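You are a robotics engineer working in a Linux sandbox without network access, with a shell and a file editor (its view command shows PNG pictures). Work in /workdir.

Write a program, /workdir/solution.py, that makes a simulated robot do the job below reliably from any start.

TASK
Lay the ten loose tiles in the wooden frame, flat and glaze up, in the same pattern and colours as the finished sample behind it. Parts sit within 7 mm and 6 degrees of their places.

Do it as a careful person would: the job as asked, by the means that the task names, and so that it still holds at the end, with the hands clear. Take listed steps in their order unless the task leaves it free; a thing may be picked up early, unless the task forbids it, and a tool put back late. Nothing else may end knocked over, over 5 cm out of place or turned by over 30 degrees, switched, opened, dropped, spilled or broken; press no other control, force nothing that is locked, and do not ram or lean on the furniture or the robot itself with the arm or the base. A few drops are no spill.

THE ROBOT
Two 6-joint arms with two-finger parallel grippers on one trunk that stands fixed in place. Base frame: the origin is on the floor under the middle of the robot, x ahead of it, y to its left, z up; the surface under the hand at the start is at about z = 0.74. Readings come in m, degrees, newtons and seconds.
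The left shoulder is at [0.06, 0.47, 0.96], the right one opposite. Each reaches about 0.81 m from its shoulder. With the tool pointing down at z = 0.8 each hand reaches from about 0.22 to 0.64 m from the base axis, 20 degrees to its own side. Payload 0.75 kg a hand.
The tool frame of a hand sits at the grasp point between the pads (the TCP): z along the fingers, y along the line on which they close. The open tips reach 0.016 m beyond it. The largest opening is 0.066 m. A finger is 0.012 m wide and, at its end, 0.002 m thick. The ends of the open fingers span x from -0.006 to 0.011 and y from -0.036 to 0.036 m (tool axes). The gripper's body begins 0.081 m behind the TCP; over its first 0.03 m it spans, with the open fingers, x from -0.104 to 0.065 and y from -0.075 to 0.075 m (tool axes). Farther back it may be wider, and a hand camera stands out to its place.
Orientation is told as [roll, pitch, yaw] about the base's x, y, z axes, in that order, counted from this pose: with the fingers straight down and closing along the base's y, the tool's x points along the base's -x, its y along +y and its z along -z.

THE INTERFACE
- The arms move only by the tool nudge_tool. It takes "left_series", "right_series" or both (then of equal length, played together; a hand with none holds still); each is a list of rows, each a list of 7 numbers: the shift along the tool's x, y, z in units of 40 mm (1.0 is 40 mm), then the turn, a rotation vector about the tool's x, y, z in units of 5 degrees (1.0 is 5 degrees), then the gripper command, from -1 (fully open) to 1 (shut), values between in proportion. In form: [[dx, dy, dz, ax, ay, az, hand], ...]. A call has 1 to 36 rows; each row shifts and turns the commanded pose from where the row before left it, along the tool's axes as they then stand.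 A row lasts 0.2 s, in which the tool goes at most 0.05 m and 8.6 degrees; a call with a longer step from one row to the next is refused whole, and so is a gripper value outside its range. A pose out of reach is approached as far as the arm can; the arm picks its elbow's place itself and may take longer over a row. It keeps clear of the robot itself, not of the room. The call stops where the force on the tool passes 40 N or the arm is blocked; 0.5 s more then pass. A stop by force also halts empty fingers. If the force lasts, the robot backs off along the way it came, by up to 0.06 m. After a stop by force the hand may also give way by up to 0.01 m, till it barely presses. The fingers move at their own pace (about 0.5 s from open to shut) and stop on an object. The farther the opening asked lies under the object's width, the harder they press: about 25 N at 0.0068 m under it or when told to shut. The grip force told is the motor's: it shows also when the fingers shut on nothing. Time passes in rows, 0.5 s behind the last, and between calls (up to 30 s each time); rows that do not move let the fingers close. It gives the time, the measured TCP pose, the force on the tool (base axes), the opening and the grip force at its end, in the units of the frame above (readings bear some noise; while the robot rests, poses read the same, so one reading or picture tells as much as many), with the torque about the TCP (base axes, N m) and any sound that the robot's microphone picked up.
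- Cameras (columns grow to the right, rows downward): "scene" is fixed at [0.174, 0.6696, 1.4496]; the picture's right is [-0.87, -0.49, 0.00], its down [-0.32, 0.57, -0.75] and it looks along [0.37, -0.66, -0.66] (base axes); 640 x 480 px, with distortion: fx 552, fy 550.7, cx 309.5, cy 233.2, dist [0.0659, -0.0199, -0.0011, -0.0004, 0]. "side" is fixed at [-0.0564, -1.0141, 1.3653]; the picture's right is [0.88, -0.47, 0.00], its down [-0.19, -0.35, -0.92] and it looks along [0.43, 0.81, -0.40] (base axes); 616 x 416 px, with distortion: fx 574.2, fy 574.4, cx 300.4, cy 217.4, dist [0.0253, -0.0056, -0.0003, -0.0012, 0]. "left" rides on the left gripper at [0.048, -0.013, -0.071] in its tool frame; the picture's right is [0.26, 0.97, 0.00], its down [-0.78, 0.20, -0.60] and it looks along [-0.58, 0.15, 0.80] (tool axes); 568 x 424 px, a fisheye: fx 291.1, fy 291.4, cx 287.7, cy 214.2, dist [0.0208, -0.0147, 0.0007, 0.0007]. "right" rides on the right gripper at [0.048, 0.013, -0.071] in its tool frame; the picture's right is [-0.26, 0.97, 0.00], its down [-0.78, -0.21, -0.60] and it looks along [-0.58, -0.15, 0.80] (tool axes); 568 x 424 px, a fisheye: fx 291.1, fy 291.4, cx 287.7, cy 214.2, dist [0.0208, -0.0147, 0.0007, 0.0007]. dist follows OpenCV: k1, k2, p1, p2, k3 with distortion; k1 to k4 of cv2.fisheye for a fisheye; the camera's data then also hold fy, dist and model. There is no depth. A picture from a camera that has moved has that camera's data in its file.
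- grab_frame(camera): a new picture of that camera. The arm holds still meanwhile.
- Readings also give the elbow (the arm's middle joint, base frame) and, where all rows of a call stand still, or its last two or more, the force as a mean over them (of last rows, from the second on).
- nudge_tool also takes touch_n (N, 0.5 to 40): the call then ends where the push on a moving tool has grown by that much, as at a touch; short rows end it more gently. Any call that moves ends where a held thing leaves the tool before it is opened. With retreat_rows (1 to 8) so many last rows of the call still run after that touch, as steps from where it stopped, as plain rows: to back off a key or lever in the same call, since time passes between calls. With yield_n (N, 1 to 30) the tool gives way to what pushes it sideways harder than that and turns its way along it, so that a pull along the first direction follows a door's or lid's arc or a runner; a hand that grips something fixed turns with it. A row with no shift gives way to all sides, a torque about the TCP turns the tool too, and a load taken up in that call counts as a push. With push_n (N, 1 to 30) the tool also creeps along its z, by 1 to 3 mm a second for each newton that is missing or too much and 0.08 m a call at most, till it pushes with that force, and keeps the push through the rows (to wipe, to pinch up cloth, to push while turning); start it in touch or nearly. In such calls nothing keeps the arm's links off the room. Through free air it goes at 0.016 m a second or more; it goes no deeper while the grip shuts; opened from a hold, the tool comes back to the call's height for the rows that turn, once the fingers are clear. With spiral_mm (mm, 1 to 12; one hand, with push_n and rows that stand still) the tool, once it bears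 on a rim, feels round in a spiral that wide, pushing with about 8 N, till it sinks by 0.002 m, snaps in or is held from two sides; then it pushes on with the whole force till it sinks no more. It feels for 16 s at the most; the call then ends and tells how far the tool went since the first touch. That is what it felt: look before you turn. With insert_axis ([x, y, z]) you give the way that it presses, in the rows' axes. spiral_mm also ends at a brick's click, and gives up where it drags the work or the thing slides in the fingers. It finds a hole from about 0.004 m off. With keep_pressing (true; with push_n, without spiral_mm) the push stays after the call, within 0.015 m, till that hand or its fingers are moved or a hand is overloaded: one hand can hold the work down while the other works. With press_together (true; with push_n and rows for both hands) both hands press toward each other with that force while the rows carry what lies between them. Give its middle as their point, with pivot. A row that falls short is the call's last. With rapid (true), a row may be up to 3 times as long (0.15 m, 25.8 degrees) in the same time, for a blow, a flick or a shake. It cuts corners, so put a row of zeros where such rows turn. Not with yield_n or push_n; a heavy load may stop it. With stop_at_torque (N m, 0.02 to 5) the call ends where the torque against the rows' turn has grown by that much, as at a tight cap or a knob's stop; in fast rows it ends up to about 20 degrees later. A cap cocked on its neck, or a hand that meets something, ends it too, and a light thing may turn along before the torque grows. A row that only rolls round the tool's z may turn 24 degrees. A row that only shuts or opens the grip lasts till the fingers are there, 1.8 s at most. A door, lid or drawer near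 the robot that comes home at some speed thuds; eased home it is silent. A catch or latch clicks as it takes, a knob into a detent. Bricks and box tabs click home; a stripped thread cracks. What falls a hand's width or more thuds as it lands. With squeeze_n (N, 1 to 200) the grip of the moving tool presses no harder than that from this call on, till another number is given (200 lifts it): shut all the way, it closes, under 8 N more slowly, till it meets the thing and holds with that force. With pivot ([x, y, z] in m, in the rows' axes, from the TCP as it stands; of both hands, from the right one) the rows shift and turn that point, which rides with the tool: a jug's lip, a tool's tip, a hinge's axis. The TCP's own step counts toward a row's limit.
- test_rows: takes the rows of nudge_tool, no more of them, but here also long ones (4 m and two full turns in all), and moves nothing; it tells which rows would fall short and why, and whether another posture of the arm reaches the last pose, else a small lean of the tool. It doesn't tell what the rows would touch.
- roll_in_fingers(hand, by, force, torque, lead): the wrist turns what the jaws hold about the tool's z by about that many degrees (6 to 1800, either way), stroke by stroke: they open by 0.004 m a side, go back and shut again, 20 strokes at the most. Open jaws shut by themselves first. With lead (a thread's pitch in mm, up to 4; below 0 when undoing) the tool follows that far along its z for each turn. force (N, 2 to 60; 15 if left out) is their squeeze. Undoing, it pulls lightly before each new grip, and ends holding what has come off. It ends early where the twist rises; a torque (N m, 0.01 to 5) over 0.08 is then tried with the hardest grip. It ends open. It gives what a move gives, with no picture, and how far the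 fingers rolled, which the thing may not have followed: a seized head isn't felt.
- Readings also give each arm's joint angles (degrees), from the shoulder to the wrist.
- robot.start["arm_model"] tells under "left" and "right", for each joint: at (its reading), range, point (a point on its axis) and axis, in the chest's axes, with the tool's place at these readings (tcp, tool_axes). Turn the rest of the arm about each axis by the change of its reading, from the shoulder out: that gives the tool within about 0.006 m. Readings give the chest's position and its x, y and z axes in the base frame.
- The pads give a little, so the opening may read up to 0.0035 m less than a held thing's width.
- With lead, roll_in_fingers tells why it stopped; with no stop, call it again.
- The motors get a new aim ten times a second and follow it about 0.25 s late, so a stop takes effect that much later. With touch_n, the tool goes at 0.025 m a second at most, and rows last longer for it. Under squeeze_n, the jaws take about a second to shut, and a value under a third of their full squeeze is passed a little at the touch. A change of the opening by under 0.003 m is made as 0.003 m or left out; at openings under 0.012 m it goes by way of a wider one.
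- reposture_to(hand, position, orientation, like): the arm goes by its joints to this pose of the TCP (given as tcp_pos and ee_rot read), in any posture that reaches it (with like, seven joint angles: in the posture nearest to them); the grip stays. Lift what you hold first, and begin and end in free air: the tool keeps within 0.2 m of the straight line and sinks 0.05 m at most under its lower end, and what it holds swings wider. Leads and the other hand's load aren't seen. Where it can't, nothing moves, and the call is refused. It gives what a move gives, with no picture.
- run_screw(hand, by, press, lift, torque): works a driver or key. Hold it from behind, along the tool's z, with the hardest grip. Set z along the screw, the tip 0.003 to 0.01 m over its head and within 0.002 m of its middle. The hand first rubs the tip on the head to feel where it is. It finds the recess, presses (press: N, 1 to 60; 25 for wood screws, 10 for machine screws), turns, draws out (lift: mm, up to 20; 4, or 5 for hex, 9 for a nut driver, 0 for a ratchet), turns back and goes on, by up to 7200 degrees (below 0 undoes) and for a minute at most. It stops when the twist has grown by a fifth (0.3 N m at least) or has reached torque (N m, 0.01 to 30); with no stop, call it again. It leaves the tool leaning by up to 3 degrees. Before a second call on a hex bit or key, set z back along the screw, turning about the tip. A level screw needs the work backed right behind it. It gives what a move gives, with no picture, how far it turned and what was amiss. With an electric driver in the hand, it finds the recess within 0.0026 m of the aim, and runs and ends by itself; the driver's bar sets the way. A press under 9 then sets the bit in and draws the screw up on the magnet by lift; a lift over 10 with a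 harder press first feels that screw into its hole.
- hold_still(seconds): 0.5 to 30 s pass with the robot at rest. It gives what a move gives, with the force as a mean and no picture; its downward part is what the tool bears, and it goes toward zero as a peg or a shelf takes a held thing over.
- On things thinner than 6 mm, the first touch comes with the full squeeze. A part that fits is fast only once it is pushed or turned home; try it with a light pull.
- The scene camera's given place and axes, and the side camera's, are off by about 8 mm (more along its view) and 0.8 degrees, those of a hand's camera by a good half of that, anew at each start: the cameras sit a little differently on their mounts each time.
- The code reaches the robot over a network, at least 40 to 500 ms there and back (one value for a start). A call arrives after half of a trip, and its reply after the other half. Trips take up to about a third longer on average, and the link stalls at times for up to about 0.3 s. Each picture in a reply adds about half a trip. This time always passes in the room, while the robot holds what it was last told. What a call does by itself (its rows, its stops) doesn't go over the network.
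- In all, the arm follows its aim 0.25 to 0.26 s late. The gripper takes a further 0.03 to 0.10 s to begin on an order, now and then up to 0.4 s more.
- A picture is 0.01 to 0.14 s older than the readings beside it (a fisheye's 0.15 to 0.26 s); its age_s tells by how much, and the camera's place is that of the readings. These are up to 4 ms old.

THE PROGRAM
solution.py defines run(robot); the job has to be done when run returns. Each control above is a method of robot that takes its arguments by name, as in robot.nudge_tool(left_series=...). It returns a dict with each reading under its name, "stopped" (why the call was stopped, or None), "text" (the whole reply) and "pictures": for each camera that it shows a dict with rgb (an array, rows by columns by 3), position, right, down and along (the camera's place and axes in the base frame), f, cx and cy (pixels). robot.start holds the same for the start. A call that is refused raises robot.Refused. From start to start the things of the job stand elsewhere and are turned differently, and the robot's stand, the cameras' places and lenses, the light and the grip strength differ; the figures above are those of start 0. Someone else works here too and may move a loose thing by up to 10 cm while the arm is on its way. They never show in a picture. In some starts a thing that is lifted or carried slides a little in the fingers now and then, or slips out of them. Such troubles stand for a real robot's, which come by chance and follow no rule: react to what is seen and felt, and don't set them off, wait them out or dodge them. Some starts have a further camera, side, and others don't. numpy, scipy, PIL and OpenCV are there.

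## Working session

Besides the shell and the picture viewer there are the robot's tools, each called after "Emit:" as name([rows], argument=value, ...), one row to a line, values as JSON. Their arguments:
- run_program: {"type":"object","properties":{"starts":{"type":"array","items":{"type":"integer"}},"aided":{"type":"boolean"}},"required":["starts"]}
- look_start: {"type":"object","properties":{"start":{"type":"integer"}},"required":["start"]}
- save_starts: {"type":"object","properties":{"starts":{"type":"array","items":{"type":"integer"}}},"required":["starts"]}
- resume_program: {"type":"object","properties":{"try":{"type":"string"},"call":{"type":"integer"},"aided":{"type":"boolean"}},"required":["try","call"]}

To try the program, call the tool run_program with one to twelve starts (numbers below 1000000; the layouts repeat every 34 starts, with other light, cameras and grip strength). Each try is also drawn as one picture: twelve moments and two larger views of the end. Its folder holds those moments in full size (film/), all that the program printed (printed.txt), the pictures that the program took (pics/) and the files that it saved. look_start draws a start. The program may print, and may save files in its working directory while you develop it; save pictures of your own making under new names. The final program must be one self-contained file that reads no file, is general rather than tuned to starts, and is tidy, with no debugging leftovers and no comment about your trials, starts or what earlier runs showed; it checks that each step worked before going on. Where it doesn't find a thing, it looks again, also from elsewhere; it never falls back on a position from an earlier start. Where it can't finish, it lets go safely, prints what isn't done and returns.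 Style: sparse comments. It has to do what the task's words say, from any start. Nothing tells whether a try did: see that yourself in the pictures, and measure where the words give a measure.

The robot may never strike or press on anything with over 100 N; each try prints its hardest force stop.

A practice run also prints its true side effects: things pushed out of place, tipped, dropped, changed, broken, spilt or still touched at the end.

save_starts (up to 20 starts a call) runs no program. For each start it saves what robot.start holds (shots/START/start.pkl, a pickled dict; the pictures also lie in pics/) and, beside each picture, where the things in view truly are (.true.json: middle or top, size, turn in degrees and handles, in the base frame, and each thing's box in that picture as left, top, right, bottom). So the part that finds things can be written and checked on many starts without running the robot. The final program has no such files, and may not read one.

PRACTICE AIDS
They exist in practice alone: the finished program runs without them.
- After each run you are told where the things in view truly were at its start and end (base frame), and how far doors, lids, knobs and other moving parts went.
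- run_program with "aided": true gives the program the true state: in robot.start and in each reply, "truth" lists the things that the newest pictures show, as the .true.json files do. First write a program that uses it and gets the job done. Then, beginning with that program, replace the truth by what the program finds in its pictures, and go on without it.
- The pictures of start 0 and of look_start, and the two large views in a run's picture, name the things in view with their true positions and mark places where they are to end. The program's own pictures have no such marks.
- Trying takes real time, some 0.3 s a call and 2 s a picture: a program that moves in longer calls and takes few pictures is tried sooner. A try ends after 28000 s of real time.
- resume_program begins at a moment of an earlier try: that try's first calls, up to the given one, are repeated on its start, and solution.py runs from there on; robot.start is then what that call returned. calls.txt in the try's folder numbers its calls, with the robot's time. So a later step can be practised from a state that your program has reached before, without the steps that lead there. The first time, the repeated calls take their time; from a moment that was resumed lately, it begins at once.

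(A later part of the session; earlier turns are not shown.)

```bash
cd /workdir/dev; cat p6_plan.py
```

```text
Grasp = collections.namedtuple("Grasp", "cost arm tile point axes opening")
Push = collections.namedtuple("Push", "cost arm tile contact normal way end axes standoff")
Landing = collections.namedtuple("Landing", "cost place R lined")

ROOM = 0.0019
PACK = 0.0024
ABREAST = 0.04
STEEPEST = 47 * DEG
SLACK = 0.003
MARGINS = (0.003, 0.0015, 0.0)


@functools.cache
def shoves(cells):
    """Straight pushes with one point, in a tile's axes: contacts, normals, ways, and the tile's pose after each mm."""
    half = Tile(np.zeros(3), 0, "white", cells).half
    rays = []
    for k, slant in itertools.product(range(4), np.arange(-20, 21, 10) * DEG):
        normal, along = heading(k * np.pi / 2), heading((k + 1) * np.pi / 2)
        n = int((np.abs(along) @ half - 0.008) / 0.003)
        rays += [(along * 0.003 * i - normal * half, normal, heading(k * np.pi / 2 + slant)) for i in range(-n, n + 1)]
    contacts, normals, ways = map(np.array, zip(*rays))
    gyration = 0.5 * half @ half
    shift, spin, poses = np.zeros_like(ways), np.zeros(len(ways)), []
    for _ in range(23):
        lever, normal = (np.einsum("nij,nj->ni", about_z(spin), v) for v in (contacts, normals))
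        inertia = gyration + (lever ** 2).sum(1)
        step = (gyration * ways + lever * (lever * ways).sum(1)[:, None]) / inertia[:, None]
        shift, spin = shift + 0.001 * step, spin + 0.001 * np.cross(lever, ways)[:, 2] / inertia
        poses.append(np.c_[shift, spin, (step * normal).sum(1) > np.cos(30 * DEG) * np.linalg.norm(step, axis=1)])
    poses = np.stack(poses, 1)
    return contacts, normals, ways, poses[..., :3], poses[..., 3], np.logical_and.accumulate(poses[..., 4] > 0, axis=1)


def nose(R, depth, normal):
    """Where the shut fingers meet a tile's side, level from TIP, with TIP that deep under the tile's top."""
    points = hand_points(0) @ R.T
    low = points[points[:, 2] < max(depth - 0.0005, 0.001)]
    return low[low @ normal > (low @ normal).max() - 0.0007].mean(0) * LEVEL


def far_grip(tile):
    """How far behind its middle a tile may be gripped."""
    return 0.034 if tile.cells == 2 else 0.011


def push_cost(short):
    return np.minimum(short / 0.003, 1 + short / 0.02)


class Planner:
    """Chooses grasps, places to let go and pushes, within the arms' reach and clear of other things."""

    def __init__(self, world, arms, slots):
        self.world, self.arms, self.slots, self.arm = world, arms, slots, None
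        self.rng = np.random.default_rng(0)
        self.assign()

    def shortfall(self, arm, slot):
        """How far short of its slot this arm would have to let a tile go."""
        frame, shorts = self.world.frame, np.arange(0, 0.3, 0.002)
        best = shorts[-1]
        for azimuth in frame.yaw + slot.yaw + np.arange(0, 6, slot.cells * np.pi / 2):
            tips = frame.place(slot.middle - np.outer(shorts, [1, 0, 0])) - heading(azimuth) * far_grip(slot)
            best = shorts[arm.spare(tips, leaning(azimuth, STEEPEST)) > SLACK].min(initial=best)
        return best

    def assign(self):
        """Give each slot a tile, and order the slots so that the arm nearest the hardest one packs away from itself."""
        tiles, frame = self.world.tiles, self.world.frame
        nearest = [np.argmin([np.linalg.norm(arm.shoulder - tile.p) for arm in self.arms]) for tile in tiles]
        short = np.array([[self.shortfall(arm, slot) for arm in self.arms] for slot in self.slots])
        other = np.array([[100 * (slot.cells != tile.cells) + 10 * (slot.colour != tile.colour)
                           + 0.05 * np.linalg.norm(frame.place(slot.middle) - tile.p) ** 2 for tile in tiles] for slot in self.slots])
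        for i, j in zip(*linear_sum_assignment(short[:, nearest] + other)):
            self.slots[i].tile = tiles[j]
        waiting, self.slots = [self.slots[i] for i in np.argsort(-short.min(1), kind="stable")], []
        self.packing = np.array([[1, 0, 0], [0, -1 if waiting[0].middle[1] > 0 else 1, 0]])
        while waiting:
            self.slots.append(next(slot for slot in waiting
                                   if not any(slot.borders(other, way) for other in waiting for way in self.packing)))
            waiting.remove(self.slots[-1])

    def rooms(self, slot, place):
        """Places round this one for a slot's tile, and how far it stays from each nearby wall there."""
        frame, steps = self.world.frame, np.arange(-0.008, 0.0081, 0.0005)
        places = place + np.c_[grid(steps, steps), np.zeros(len(steps) ** 2)] @ frame.R.T
        rims = places[:, None] + slot.tile.rim @ about_z(frame.yaw + slot.yaw).T - UP * 0.003
        walls = self.world.walls(slot.tile, FLOOR_Z)
        return places, gaps(rims, [box for box, gap in zip(walls, gaps(rims[len(rims) // 2], walls)) if gap.min() < 0.014]).min(-1)

    def berth(self, slot):
        """The place to lower a slot's tile into that best keeps off its neighbours, and the room left there."""
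        middle = self.world.frame.place(slot.middle)
        places, room = self.rooms(slot, middle)
        best = ((np.exp(-room / 0.00055) + 0.3 * np.exp(-room / 0.002)).sum(0) + 1200 * ((places - middle) ** 2).sum(1)).argmin()
        return places[best], room[:, best].min(initial=0.01)

    def home(self, slot):
        """A slot's middle, packed toward the tiles laid before so as to leave room for those to come."""
        ways = [way for way in self.packing if any(slot.borders(other, -way) for other in self.slots)]
        return self.world.frame.place(slot.middle + sum(way * min(self.play(slot, way) - 0.001, PACK) for way in ways))

    def snug(self, arm, slot, landing, hold):
        """The landing after sliding the lowered tile toward its home, as far as room and reach allow."""
        frame, home = self.world.frame, self.home(slot)
        if not landing.lined or np.linalg.norm(home - landing.place) > ABREAST:
            return landing
        places, room = self.rooms(slot, landing.place)
        short = np.abs((places - home) @ frame.R).sum(1) + 0.3 * np.linalg.norm(places - landing.place, axis=1)
        short += 3 * np.maximum(0.0004 - room, 0).sum(0) + (arm.spare(places - landing.R @ hold[0] + UP * 0.005, landing.R) < 0.001)
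        return landing._replace(place=places[short.argmin()])

    def lack(self, arm, tile, places, yaws):
        """How much reach and finger room this arm lacks to grasp a tile that lies flat at these poses."""
        boxes, best = self.world.walls(tile, BOARD_Z), np.full(len(places), np.inf)
        for way in np.arange(0, 6, tile.period):
            spins = about_z(yaws + way)
            tips, R = places - spins[:, :, 0] * far_grip(tile), spins @ leaning(0, STEEPEST)
            lack = np.maximum(SLACK + 0.005 - arm.spare(tips, R), 0)
            near = lack < 0.02
            room = clearance(tips[near, None] + hand_points(0.061, 0.005) @ R[near].transpose(0, 2, 1), boxes)
            lack[near] += 3 * np.maximum(0.004 - room, 0)
            best = np.minimum(best, lack + 0.03 * ~near)
        return best

    def spots(self, slot):
        """Where a slot's tile may be let go, with the cost of finishing from there: in its slot, short of it, or for the other arm."""
        world, frame, tile = self.world, self.world.frame, slot.tile
        (berth, room), shorts = self.berth(slot), np.arange(0, 0.16, 0.002)
        line, yaw = berth - np.outer(shorts, frame.R[:, 0]), frame.yaw + slot.yaw
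        free = clearance(line[:, None] + tile.rim @ about_z(yaw).T, world.walls(tile, FLOOR_Z)) > min(room, 0.0015) - 0.0012
        free = np.logical_and.accumulate(free | (shorts == 0))
        places, yaws, costs, lined = line[free], np.full(free.sum(), yaw), push_cost(shorts[free]), free.sum()
        aside = grid(np.arange(-0.09, 0.07, 0.02), np.arange(-0.33, 0.34, 0.02))
        aside = frame.place(np.c_[aside, np.zeros(len(aside))])
        aside[:, 2] = world.level(aside) + THICK / 2
        for yaw, level in itertools.product(frame.yaw + np.arange(0, tile.period, np.pi / 2), (BOARD_Z, FLOOR_Z)):
            rims = aside[:, None] + tile.rim @ about_z(yaw).T
            free = (world.level(rims) == level).all(1) & (clearance(rims, world.walls(tile, level)) > 0.004)
            free &= gaps(rims - UP * 0.02, world.walls(tile, level)[1:]).min(axis=(0, 2)) > 0.012
            places, yaws, costs = np.r_[places, aside[free]], np.r_[yaws, [yaw] * free.sum()], np.r_[costs, [12] * free.sum()]
        for arm in self.arms:
            onward = 2.6 + push_cost(self.shortfall(arm, slot)) + np.linalg.norm(places - berth, axis=1)
            better = np.flatnonzero(onward < costs)
            if len(better):
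                better = better[self.lack(arm, tile, places[better], yaws[better]) == 0]
                costs[better] = onward[better]
        return places, yaws, costs, lined

    def landing(self, arm, tile, hold, spots, now, slack):
        """The best of the spots that the arm reaches with the tile held so, turning little from the tool axes now."""
        places, yaws, costs, lined = spots
        options = []
        for way in np.arange(0, 6, tile.period):
            R = about_z(yaws + way) @ hold[1].T
            spare = arm.spare(places - R @ hold[0] + UP * 0.005, R)
            swing = np.arccos(np.clip(((R * now).sum((1, 2)) - 1) / 2, -1, 1))
            cost = costs + 0.1 * swing + 0.5 * np.clip(1 - spare / 0.025, 0, 1) + np.where(spare < slack, np.inf, 0)
            options.append(Landing(cost.min(), places[cost.argmin()], R[cost.argmin()], cost.argmin() < lined))
        return min(options, key=lambda option: option.cost)

    def grasps(self, tile, margin):
        boxes = self.world.boxes(tile)
        backs = np.array([0, 0.4, 0.7, 1] if tile.cells == 2 else [0, 0.5, 1]) * far_grip(tile)
        backs = backs if tile.flat else np.r_[backs, -backs[1:], 1.3 * backs[-1]]
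        for arm, way, lean, back in itertools.product(self.arms, np.arange(0, 6, tile.period), np.linspace(23 * DEG, STEEPEST, 5), backs):
            point, axes = UP * max(0.003 - margin, 0) * 0.7 - heading(way) * back, leaning(way, lean)
            tip, R = tile.place(point), tile.R @ axes
            spare = arm.spare(tip, R)
            if spare < SLACK:
                continue
            rooms = clearance(tip + np.array([hand_points(o) for o in (WIDTH, 0.057, 0.061, OPEN)]) @ R.T, boxes)
            room, opening = max((min(room, rooms[0], (o - WIDTH) / 2, 0.004), o) for room, o in zip(rooms[1:], (0.057, 0.061, OPEN)))
            if room >= margin:
                cost = (0.2 * ((lean - 32 * DEG) / (15 * DEG)) ** 2 + 0.3 * (back / far_grip(tile)) ** 2 + 300 * (0.004 - room)
                        + 0.3 * max(1 - spare / 0.025, 0) + 10 * (OPEN - opening))
                yield Grasp(cost, arm, tile, point, axes, opening)

    def transfer(self, slot, margin):
        """The grasp from which the tile gets into its slot most easily."""
        tile, spots, options = slot.tile, self.spots(slot), []
        for grasp in self.grasps(tile, margin):
            hold = -grasp.point @ grasp.axes, grasp.axes.T
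            landing = self.landing(grasp.arm, tile, hold, spots, tile.R @ grasp.axes, SLACK)
            options.append((grasp._replace(cost=grasp.cost + landing.cost + self.jitter(slot)), landing, hold))
        for grasp, landing, hold in sorted(options, key=lambda option: option[0].cost):
            if (grasp.cost < np.inf and grasp.arm.postures(tile.place(grasp.point), tile.R @ grasp.axes)
                    and grasp.arm.postures(landing.place - landing.R @ hold[0] + UP * 0.005, landing.R)):
                return grasp
        return None

    def jitter(self, slot):
        """Varies the choice once a slot has taken many tries."""
        return 0.1 * max(slot.tries - 4, 0) * self.rng.random()

    def stance(self, tile, contact, normal, way, length, margin):
        """The best way for shut fingers to make this push, given in the tile's axes, or None."""
        boxes, options = self.world.boxes(tile), []
        depth = 0.0026 + 0.7 * margin
        touch = tile.place(contact + UP * THICK / 2) - UP * depth
        normal, direction = heading(bearing(tile.R @ normal)), heading(bearing(tile.R @ way))
        for arm, swing, lean in itertools.product(self.arms, np.arange(-75, 76, 25) * DEG, np.array([5, 15, 26, 37, 47, 54]) * DEG):
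            R = leaning(bearing(touch - arm.shoulder) + swing, lean)
            if arm.spare(touch + direction * length, R) < SLACK - 0.012:
                continue
            shallow, ahead, deep = (nose(R, depth + d, normal) for d in (-0.0015, 0, 0.0015))
            track = touch - ahead + np.outer([-0.007, -0.004, -0.002, length / 2, length], direction)
            spare = arm.spare(track, R).min()
            if spare < SLACK:
                continue
            rooms = clearance(track[:, None] + hand_points(0) @ R.T, boxes)
            room, standoff = max((min(rooms[i:].min(), standoff, 0.004), standoff) for i, standoff in enumerate((0.007, 0.004, 0.002)))
            if room >= margin:
                cost = (80 * np.linalg.norm(deep - shallow) + 300 * (0.004 - room) + 0.4 * max(1 - spare / 0.04, 0) + 0.4 * (lean > STEEPEST)
                        + (0.2 * np.linalg.norm(turn_of(R @ arm.pose()[1].T)) if arm is self.arm else 0.5 + 0.1 * abs(swing)))
                end = self.world.frame.local(touch + direction * length)
                options.append(Push(cost, arm, tile, tile.local(touch), normal @ tile.R, direction @ tile.R, end, R, standoff))
        return next((push for push in sorted(options, key=lambda push: push.cost) if push.arm.postures(touch, push.axes)), None)

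    def shove(self, tile, error, margin):
        """The push that most lessens error(places, yaws) without running the tile into anything."""
        contacts, normals, ways, shifts, spins, sticks = shoves(tile.cells)
        now = error(tile.p[None], np.array([tile.yaw]))[0]
        steps = np.array([1, 2, 3, 4, 5, 7, 9, 11, 13, 16, 19, 22])
        places, yaws = tile.place(shifts[:, steps]), tile.yaw + spins[:, steps]
        walls, outline = self.world.walls(tile, tile.p[2] - THICK / 2), tile.rim[::5] - UP * 0.02
        walls = [box for box, gap in zip(walls, gaps(tile.place(tile.rim), walls)) if gap.min() < 0.04]
        room = clearance(places.reshape(-1, 1, 3) + outline @ about_z(yaws.ravel()).transpose(0, 2, 1), walls).reshape(yaws.shape)
        squeeze = np.maximum.accumulate(np.maximum(min(clearance(tile.place(outline), walls), 0) - room, 0), axis=1)
        cost = error(places.reshape(-1, 3), yaws.ravel()).reshape(yaws.shape) + 2 * squeeze + 0.00002 * steps
        cost = np.where(sticks[:, steps] & (squeeze < 0.0025), cost, np.inf) + 0.01 * (1 - (ways * normals).sum(1))[:, None]
        refused = []
        for i, j in zip(*np.unravel_index(np.argsort(cost, axis=None), cost.shape)):
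            if cost[i, j] > now - min(0.25 * now, 0.004) or len(refused) > 30:
                return None
            length = 0.001 * (steps[j] + 1)
            if not any(np.linalg.norm(contacts[i] - contact) < 0.007 and length > 0.6 * other for contact, other in refused):
                push = self.stance(tile, contacts[i], normals[i], ways[i], length, margin)
                if push:
                    return push
                refused.append((contacts[i], length))
        return None

    def play(self, slot, way):
        """How far a slot's tile can go that way before its row is packed against the rail."""
        beyond = [self.play(other, way) + PITCH - WIDTH for other in self.slots if slot.borders(other, way)]
        return min(beyond, default=FRAME_IN - (CELLS * PITCH - PITCH + WIDTH) / 2)

    def widen(self, slot, berth, margin):
        """A push that moves a laid neighbour out of a slot that is too tight."""
        frame, options = self.world.frame, []
        middle = frame.local(berth)
        for axis in (0, 1):
            faces, found = [FRAME_IN - sign * middle[axis] for sign in (1, -1)], []
            for sign, other in itertools.product((1, -1), self.slots):
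                way = sign * np.eye(3)[axis]
                if other.done and slot.borders(other, way):
                    rim = frame.local(other.tile.place(other.tile.rim))
                    face = ((rim - middle) @ way)[np.abs(rim - middle)[:, 1 - axis] < slot.half[1 - axis] + 0.002].min(initial=1)
                    gain = (other.middle - middle) @ way - other.half[axis] + min(self.play(other, way), 0.004) - face
                    faces.append(face)
                    found += [(gain, other.tile, way)] * (slot.widened.count(other.tile) < 2)
            lack = ROOM + slot.half[axis] - min(faces)
            options += [(min(gain, 2 * lack + 0.002), tile, way) for gain, tile, way in found if lack > 0]
        for gain, tile, way in sorted(options, key=lambda option: -option[0]):
            if gain < 0.0012:
                break
            normal = np.round(way @ frame.R.T @ tile.R)
            across = np.cross(UP, normal)
            within = np.abs(np.cross(UP, way)) @ slot.half
            for edge in (0.011, 0.018, 0.025):
                aside = np.clip(0, *(tile.local(berth) @ across + np.array([edge - within, within - edge])))
                push = self.stance(tile, across * aside - normal * tile.half, normal, normal, gain + 0.0005, margin)
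                if push:
                    slot.widened.append(tile)
                    return push
        return None

    def downhill(self, tile, goal, extra, margin):
        """A push on the raised side of a propped tile, on to the goal and that much farther, as far as there is room."""
        normals = [heading(k * np.pi / 2) for k in range(4)]
        normals.sort(key=lambda normal: tile.R[2] @ (normal * tile.half) - 0.5 * np.clip(tile.local(goal) @ normal, -0.01, 0.01))
        for normal in normals[:2]:
            way, front = heading(bearing(tile.R @ normal)), tile.rim[tile.rim @ normal > (tile.rim @ normal).max() - 1e-6]
            runs = np.linspace(0, np.clip((goal - tile.p) @ way, 0, 0.02) + extra, 20)
            room = clearance(tile.place(front) - UP * 0.02 + runs[:, None, None] * way, self.world.walls(tile, self.world.level(tile.p)))
            length = runs[np.logical_and.accumulate(room > min(room[0], 0) - 0.004)][-1]
            push = self.stance(tile, -normal * tile.half, normal, normal, length, margin)
            if push:
                return push
        return None

    def progress(self, slot, margin):
        """The grasp or push that brings a slot's tile nearer to its place, or None."""
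        frame, tile = self.world.frame, slot.tile
        (berth, room), (off, turned) = self.berth(slot), self.world.misfit(slot)
        goal = self.home(slot) if off < ABREAST else berth

        def error(places, yaws):
            spin = np.abs(wrap(yaws - frame.yaw - slot.yaw, tile.period))
            return np.abs((places - goal) @ frame.R[:, :2]).sum(1) + 0.8 * spin * np.linalg.norm(tile.half)

        if room < ROOM and off > 0.02 and len(slot.widened) < 5 and (push := self.widen(slot, berth, margin)):
            return push
        if not tile.flat and off < 0.018 and turned < 15 * DEG and slot.tries % 5:
            if push := self.downhill(tile, berth, 0.003 + turned * tile.half[0], margin):
                return push
        grasp = self.transfer(slot, margin)
        if tile.flat and tile.carrier is frame:
            cost = push_cost(error(tile.p[None], np.array([tile.yaw]))[0])
            if (grasp is None or cost < 2 + grasp.cost - self.jitter(slot)) and (push := self.shove(tile, error, margin)):
                return push
        return grasp

    def dislodge(self, slot, margin):
        """A push that makes a tile easier to grasp, or None."""
        def lack(places, yaws):
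            return np.min([self.lack(arm, tile, places, yaws) for arm in self.arms], axis=0)

        tile = slot.tile
        return self.shove(tile, lack, margin) if tile.flat else self.downhill(tile, tile.p, 0.015, margin)

    def next_move(self, slot):
        """The move with the most room for the fingers; None if there is none, or no easy one for a tile that is nearly in place."""
        if self.world.seated(slot, *LOOSE):
            return self.progress(slot, MARGINS[0])
        options = list(itertools.product((self.progress, self.dislodge), MARGINS))
        if slot.tries % 6 == 0:
            options.sort(key=lambda option: -option[1])
        return next(filter(None, (move(slot, margin) for move, margin in options)), None)
```

```bash
cd /workdir/dev; cat p7_job.py
```

```text
class Job:
    def __init__(self, robot):
        self.robot = robot
        self.arms = [Arm(robot, name) for name in ("left", "right")]
        self.cameras = [name for name in ("scene", "side") if name in robot.start["pictures"]]
        self.arm = self.world = self.plan = self.held = self.hold = None
        self.stirred, self.inspected = [], False

    def picture(self, camera):
        return View(self.robot.grab_frame(camera=camera)["pictures"][camera])

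    def glance(self, camera):
        """Look through a fixed camera."""
        view, world = self.picture(camera), self.world
        align(view, world.bodies, world.bodies, {view: full_root(0.014, DEG)}, ((30, 100), (6, 10), (3, 1)))
        return view if world.observe(view, full_root(0.003, 0.2 * DEG), []) else None

    def look(self, *watched, wide=False):
        """Look through the working hand's camera and bring the arm's model and the world up to date."""
        arm, world, tile = self.arm, self.world, self.held
        view = self.picture(arm.name)
        if tile and arm.gap < WIDTH - 0.01:
            self.let_slip()
            raise Upset("the tile slipped out")
        if wide:
            steady = [body for body in world.bodies if body is not tile]
            edges = align(view, steady, steady, {view: arm.sight(view)}, ((70, 300), (16, 30), (4, 1)))
            if edges and edges.fit.mean() > 0.3:
                arm.learn(edges.moved[view])
        root, held = arm.sight(view), None
        if tile:
            p, R, _ = arm.pose()
            tile.p, tile.R, tile.carrier = p + R @ self.hold[0], R @ self.hold[1], view
            held = tile, world.refit_held(view, tile, p, R[:, 1])
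        for other in self.stirred:
            world.refit(view, other)
        near = [body for body in world.bodies if any(np.linalg.norm(body.p - other.p) < 0.2 for other in self.stirred)]
        edges = world.observe(view, root, world.bodies if wide else [*watched, *near], held)
        self.stirred = []
        if edges:
            arm.learn(edges.moved[view], edges.narrow[view])
            if tile:
                (p, R, _), (eye, axes) = arm.pose(), arm.camera()
                Q = axes @ view.R.T
                self.hold = R.T @ (eye + Q @ (tile.p - view.p) - p), R.T @ Q @ tile.R
        else:
            arm.sight(view)
        world.review(view)
        for body in watched if arm.tip[2] > CARRY_Z - 0.015 else []:
            if body.shown < 3 or body.fit < 0.3:
                body.found = bool(world.refit(view, body) or world.refit(view, body, 0.015, 12 * DEG))
        if not all(body.found for body in (world.frame, *watched)):
            raise Upset("something has moved")
        return view if edges else None

    def let_slip(self):
        tile, self.held = self.held, None
        tile.p, tile.found, tile.carrier = self.arm.tip * LEVEL + UP * FLOOR_Z, False, None

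    def travel(self, tip, R, opening=None):
        """Rise, cross high enough over everything and come down to a pose."""
        arm, path = self.arm, None
        boxes = self.world.boxes(self.held) if self.world else []
        points = hand_points(OPEN, 0.005)
        if self.held:
            points = np.vstack([points, self.hold[0] + self.held.corners @ self.hold[1].T])
        if opening is not None and arm.tip[2] < CARRY_Z - 0.012:
            self.rise()
        arm.grip = arm.grip if opening is None else opening
        for height in (CARRY_Z, 0.825, 0.86, 0.91):
            over = np.r_[tip[:2], max(tip[2], height)]
            if path and not arm.postures(over, R):
                break
            up = arm.line(arm.tip + UP * max(height - arm.tip[2], 0), 0.012)
            across = arm.route(over, R, up[-1])
            path = up + up[-1:] + across + (across[-1:] + arm.route(tip, R, across[-1], 0.015) if over[2] > tip[2] else [])
            if min(clearance(p + points @ Q.T, boxes) for p, Q, _ in map(arm.pose, across)) > 0.009:
                break
        arm.follow(path)

    def rise(self, back=np.zeros(3)):
        """Back off and lift the hand straight up to carrying height."""
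        arm = self.arm
        tip = arm.tip + back
        up = arm.line(tip) if back.any() else []
        arm.follow(up + [arm.approach(np.r_[tip[:2], z], arm.pose()[1], arm.q, [0, 1, 2])
                         for z in np.linspace(tip[2], max(CARRY_Z, tip[2]), 5)[1:]])

    def settle(self, point, R, offset=np.zeros(3), slack=0.001, free=True):
        """Bring a point that rides with the hand to a place: with the wrist if need be, then finely without it."""
        arm = self.arm
        p, Q, _ = arm.pose()
        twist = turn_of(R @ Q.T)
        if free and (abs(twist[2]) > DEG or np.linalg.norm(twist) > 2.5 * DEG or np.linalg.norm(point - Q @ offset - p) > 0.015):
            arm.follow(arm.route(point - R @ offset + UP * 0.004, R, arm.q, 0.01))
        for _ in range(2):
            p, Q, _ = arm.pose()
            if np.linalg.norm(point - Q @ offset - p) > slack:
                arm.follow(arm.line(point - Q @ offset), free)

    def park(self):
        if self.arm:
            self.travel(np.array([0.25, 0.45 * self.arm.side, 0.98]), TOOL_DOWN, None if self.held else OPEN)
            self.arm = None

    def use(self, arm):
        if arm is not self.arm:
            self.park()
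            self.arm = arm

    def visit(self, arm, spot, height, azimuth, lean):
        """Hold the open hand over a spot, or as near to it as the arm reaches."""
        self.use(arm)
        tip, R = np.r_[spot[:2], height], leaning(-arm.side * azimuth * DEG, lean * DEG)
        while arm.spare(tip, R) < 0.02:
            tip = tip + 0.01 * heading(bearing(arm.shoulder - tip))
        self.travel(tip, R, None if self.held else OPEN)

    def find_frame(self):
        """Find the frame through a fixed camera, or else through a hand's; all else is placed relative to it."""
        ahead = np.array([0.55, 0, 0])
        for self.arm in self.arms:
            self.park()
        for camera in self.cameras + self.arms:
            if camera in self.arms:
                self.visit(camera, ahead - [0.12, 0, 0], 0.95, 30, 20)
                view = self.picture(camera.name)
            else:
                view = self.picture(camera)
            frame = frame_in(view, ahead, 0.3)
            if frame and frame.fit > 0.4:
                align(view, [frame], [frame], {view: full_root(0.008, 0.8 * DEG), frame: flat_root(0.03, 3 * DEG)}, ((4, 1), (3, 1)))
                self.world = World(frame)
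                return self.world.discover(view, [BOARD_Z + THICK], TILES)
        raise Stuck("the frame was not found")

    def take_stock(self, view):
        if view:
            self.world.discover(view, [BOARD_Z + THICK], TILES)
            self.world.study(view)

    def calibrate(self, arm):
        """Learn an arm's errors from several views of the kit, and where its camera sees its fingers."""
        views = []
        for x, y, *stance in ((-0.09, 0.26, 0.92, 0, 0), (-0.07, 0.09, 0.88, 20, 30), (-0.06, 0.22, 0.84, 90, 35),
                              (-0.15, 0.2, 0.9, 30, 0), (-0.1, 0.3, 0.88, -30, 10)):
            self.visit(arm, self.world.frame.p + [x, y * arm.side, 0], *stance)
            if view := self.look(wide=True):
                self.take_stock(view)
                views.append(view)
            if len(views) > 2 and (tip := seen_tip(views, arm)) is not None:
                return arm.learn_tip(tip)
        raise Stuck("the %s hand could not be placed" % arm.name)

    def survey(self):
        """Calibrate both arms, find all tiles and read the sample."""
        world = self.world
        for arm in self.arms:
            self.calibrate(arm)
        more = itertools.product(((0.9, -30, 10), (0.86, 50, 25), (0.95, 0, -10)), (0.34, 0.18), self.arms)
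        for camera in [*self.cameras, *more, None]:
            reading = world.pattern()
            if reading and reading[1] == 0 and len(world.readings) > 1:
                break
            if camera in self.cameras:
                self.park()
                self.take_stock(self.glance(camera))
            elif camera:
                stance, y, arm = camera
                self.visit(arm, world.frame.p + [-0.06, y * arm.side, 0], *stance)
                self.take_stock(self.look(wide=True))
        if not reading or reading[1] > 1:
            raise Stuck("the tiles and the sample could not be matched")
        world.tiles = world.bodies[1:]
        self.plan = Planner(world, self.arms, reading[0])

    def search(self, lost):
        """Look for a lost thing round its last place, then from elsewhere."""
        world = self.world
        near, far = sorted(self.arms, key=lambda arm: np.linalg.norm(arm.shoulder - lost.p))
        near, far = (self.arm, self.arm) if self.held else (near, far)
        looks = [(near, lost.p - [0.03, 0, 0], 0.9, 0, 5), (near, lost.p + [0, 0.05 * near.side, 0], 0.88, 70, 15),
                 (far, lost.p - [0.05, 0, 0], 0.92, 40, 20)]
        looks += [(arm, world.frame.p + [-0.08, y * arm.side, 0], 0.93, azimuth, 5)
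                  for azimuth in (0, 45) for arm in (near, far) for y in (0.1, 0.3)]
        for stance in looks:
            self.visit(*stance)
            if lost is world.frame:
                view = self.picture(self.arm.name)
                self.arm.sight(view)
                world.refind_frame(view)
            elif view := self.look():
                world.refind_tile(view, lost)
            if lost.found:
                return
        raise Stuck("the frame was lost" if lost is world.frame else "a %s tile was lost" % lost.colour)

    def hover(self, arm, tile, tip, R, opening):
        """Go over the place of a grasp or push and check that the tile is still as planned for."""
        before = tile.place(tile.corners)
        self.use(arm)
        self.travel(np.r_[tip[:2], max(CARRY_Z, tip[2] + 0.025)], R, opening)
        self.look(tile)
        if np.abs(tile.place(tile.corners) - before).max() > 0.005:
            raise Upset("the tile lies otherwise than thought")

    def pick(self, grasp):
        arm, tile = grasp.arm, grasp.tile
        self.hover(arm, tile, tile.place(grasp.point), tile.R @ grasp.axes, grasp.opening)
        tip, R = tile.place(grasp.point), tile.R @ grasp.axes
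        self.settle(tip + UP * 0.011, R, slack=0.0015)
        self.stirred = [tile]
        for _ in range(3):
            self.settle(tip, R, slack=0.0012, free=False)
            self.look(tile)
            tip, miss = tile.place(grasp.point), tile.place(grasp.point) - arm.tip
            if np.linalg.norm(miss) > 0.009:
                raise Upset("the fingers are not round the tile")
            if abs(miss[2]) < 0.0015 and np.linalg.norm(miss) < 0.003:
                break
        arm.fingers(0)
        if not WIDTH - 0.005 < arm.gap < WIDTH + 0.004:
            self.stirred = [tile]
            arm.fingers(grasp.opening)
            raise Upset("the grasp failed")
        p, R, _ = arm.pose()
        self.held, self.hold = tile, (R.T @ (tile.p - p) * [1, 0, 1], R.T @ tile.R)
        tile.carrier = None
        self.rise()
        self.look()

    def release_height(self, landing):
        """How far over its landing a tile has to be let go for the opening fingers to clear everything."""
        points = np.vstack([hand_points(WIDTH), hand_points(RELEASE)]) - self.hold[0]
        lifts = np.arange(0.002, 0.03, 0.0005)
        clear = clearance(landing.place + lifts[:, None, None] * UP + points @ landing.R.T, self.world.boxes(self.held)) > 0.0016
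        return lifts[clear].min(initial=lifts[-1])

    def set_down(self, slot):
        arm, tile, plan = self.arm, self.held, self.plan

        def aim(before=None):
            places, yaws, costs, lined = plan.spots(slot)
            costs = costs + (60 * np.linalg.norm(places - before.place, axis=1) if before else 0)
            landing = plan.landing(arm, tile, self.hold, (places, yaws, costs, lined), arm.pose()[1], 0 if before else 0.0015)
            if landing.cost == np.inf:
                raise Stuck("there is no place to set a tile down")
            return landing

        def miss(landing):
            p, R, _ = arm.pose()
            offsets = self.hold[0] + tile.corners @ self.hold[1].T
            return np.abs((p + offsets @ R.T - landing.place - (offsets - self.hold[0]) @ landing.R.T)[:, :2]).max()

        landing = aim()
        self.travel((landing.place - landing.R @ self.hold[0]) * LEVEL + UP * CARRY_Z, landing.R)
        self.look()
        landing = aim(landing)
        for hovering in (True, False):
            for _ in range(3):
                if miss(landing) > (0.03 if hovering else 0.004):
                    raise Upset("the tile is not over its place")
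                lift = self.release_height(plan.snug(arm, slot, landing, self.hold))
                self.settle(landing.place + UP * (max(lift + 0.004, THICK + 0.0035) if hovering else lift),
                            landing.R, self.hold[0], 0.0008, hovering)
                self.look()
                landing = aim(landing)
                if miss(landing) < (0.0014 if hovering else 0.002):
                    break
        for _ in range(2):
            snug = plan.snug(arm, slot, landing, self.hold)
            if np.abs(snug.place - tile.p)[:2].max() > 0.001:
                self.settle(snug.place + UP * self.release_height(snug), snug.R, self.hold[0], 0.0008, False)
                self.look()
        p, R, _ = arm.pose()
        tile.p, tile.R = p + R @ self.hold[0], R @ self.hold[1]
        self.world.lay(tile)
        self.held, self.stirred = None, [tile]
        arm.fingers(RELEASE)
        self.rise()
        self.look(tile)

    def push(self, push):
        arm, tile, frame = push.arm, push.tile, self.world.frame

        def start():
            depth = tile.half[2] - push.contact[2]
            return tile.place(push.contact - push.way * push.standoff) - nose(push.axes, depth, tile.R @ push.normal)

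        self.hover(arm, tile, start(), push.axes, 0)
        self.settle(start() + UP * 0.01, push.axes, slack=0.0015)
        self.settle(start(), push.axes, free=False)
        self.look(tile)
        self.stirred = [tile]
        if arm.tip[2] > start()[2] + 0.003:
            raise Upset("the fingers did not get down beside the tile")
        way, touch = tile.R @ push.way, tile.place(push.contact)
        length = max((frame.place(push.end) - touch) @ way, 0)
        for stage in np.linspace(0, length, int(length / 0.012) + 2)[1:].tolist() + [length]:
            p, R, _ = arm.pose()
            goal = touch + way * stage - nose(R, tile.half[2] - push.contact[2], tile.R @ push.normal)
            if (goal - p) @ way > 0.001:
                arm.follow(arm.line(goal, 0.004), False)
            if (goal - arm.tip) @ way > 0.007:
                break
        tile.p = tile.p + way * LEVEL * max(stage - (goal - arm.tip) @ way, 0)
        self.rise(-way * 0.003)
        self.look(tile)

    def recover(self):
        """Get the hand up and clear after an upset, and see how things stand."""
        arm = self.arm
        if self.held and arm.gap < WIDTH - 0.01:
            self.let_slip()
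        self.rise()
        if arm.adrift:
            arm.anchor()
        if self.plan and self.world.frame.found:
            self.look()

    def advance(self, slot):
        self.plan.arm, self.inspected = self.arm, False
        slot.tries += 1
        if slot.tries > 30:
            raise Stuck("%s would not go in" % slot)
        move = self.plan.next_move(slot)
        if isinstance(move, Push):
            self.push(move)
        elif move:
            self.pick(move)
        elif self.world.seated(slot, *LOOSE):
            slot.done = True
        else:
            slot.tries += 3
            slot.tile.found = False

    def inspect(self):
        """Look the finished work over with both hands."""
        world = self.world
        for arm in sorted(self.arms, key=lambda arm: arm is not self.arm):
            self.visit(arm, world.frame.p + [-0.04, 0.05 * arm.side, 0], 0.87, 45, 25)
            self.stirred = list(world.tiles)
            self.look()
        self.inspected = True

    def open_slots(self):
        for slot in self.plan.slots:
            slot.done = self.world.seated(slot, *(LOOSE if slot.done or slot.tries > 5 else TIGHT)) and slot.tile is not self.held
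        return [slot for slot in self.plan.slots if not slot.done]

    def step(self):
        """Do the next thing; False once all tiles have been seen in their places."""
        world = self.world
        if not self.plan:
            self.survey() if world else self.find_frame()
            return True
        slots = self.open_slots()
        lost = [body for body in (world.frame, *world.tiles) if not body.found]
        if lost and (lost[0] is world.frame or not self.held):
            self.search(lost[0])
        elif self.held:
            self.set_down(next(slot for slot in slots if slot.tile is self.held))
        elif slots:
            self.advance(min(slots, key=lambda slot: np.abs(world.frame.local(slot.tile.p)).max() > FRAME_OUT + 0.01))
        elif not self.inspected:
            self.inspect()
        else:
            return False
        return True

    def work(self, step, tries):
        """Repeat a step until it says that it is through, recovering from upsets."""
        upset = False
        for _ in range(tries):
            try:
                if upset and self.arm:
                    self.recover()
                upset = False
                if not step():
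                    return
            except (Upset, self.robot.Refused):
                upset = True
        raise Stuck("too many steps went wrong")

    def withdraw(self):
        """Set down anything held where the hand is and take the hand away."""
        if self.held:
            arm = self.arm
            middle = arm.tip + arm.pose()[1] @ self.hold[0]
            drop = self.world.support(self.held) - 0.003
            arm.follow(arm.line(arm.tip - UP * np.clip(drop, 0, middle[2] - BOARD_Z)), False)
            arm.fingers(RELEASE)
            self.held = None
        self.park()


def run(robot):
    job = Job(robot)
    try:
        job.work(job.step, 250)
        print("All tiles are laid.")
    except Stuck as trouble:
        left = [str(slot) for slot in job.open_slots()] if job.plan else ["all tiles"]
        print("Stopped, as %s. Not laid: %s." % (trouble, "; ".join(left) or "none"))
    try:
        job.work(job.withdraw, 4)
    except Stuck:
        print("The hand could not be taken away.")
```

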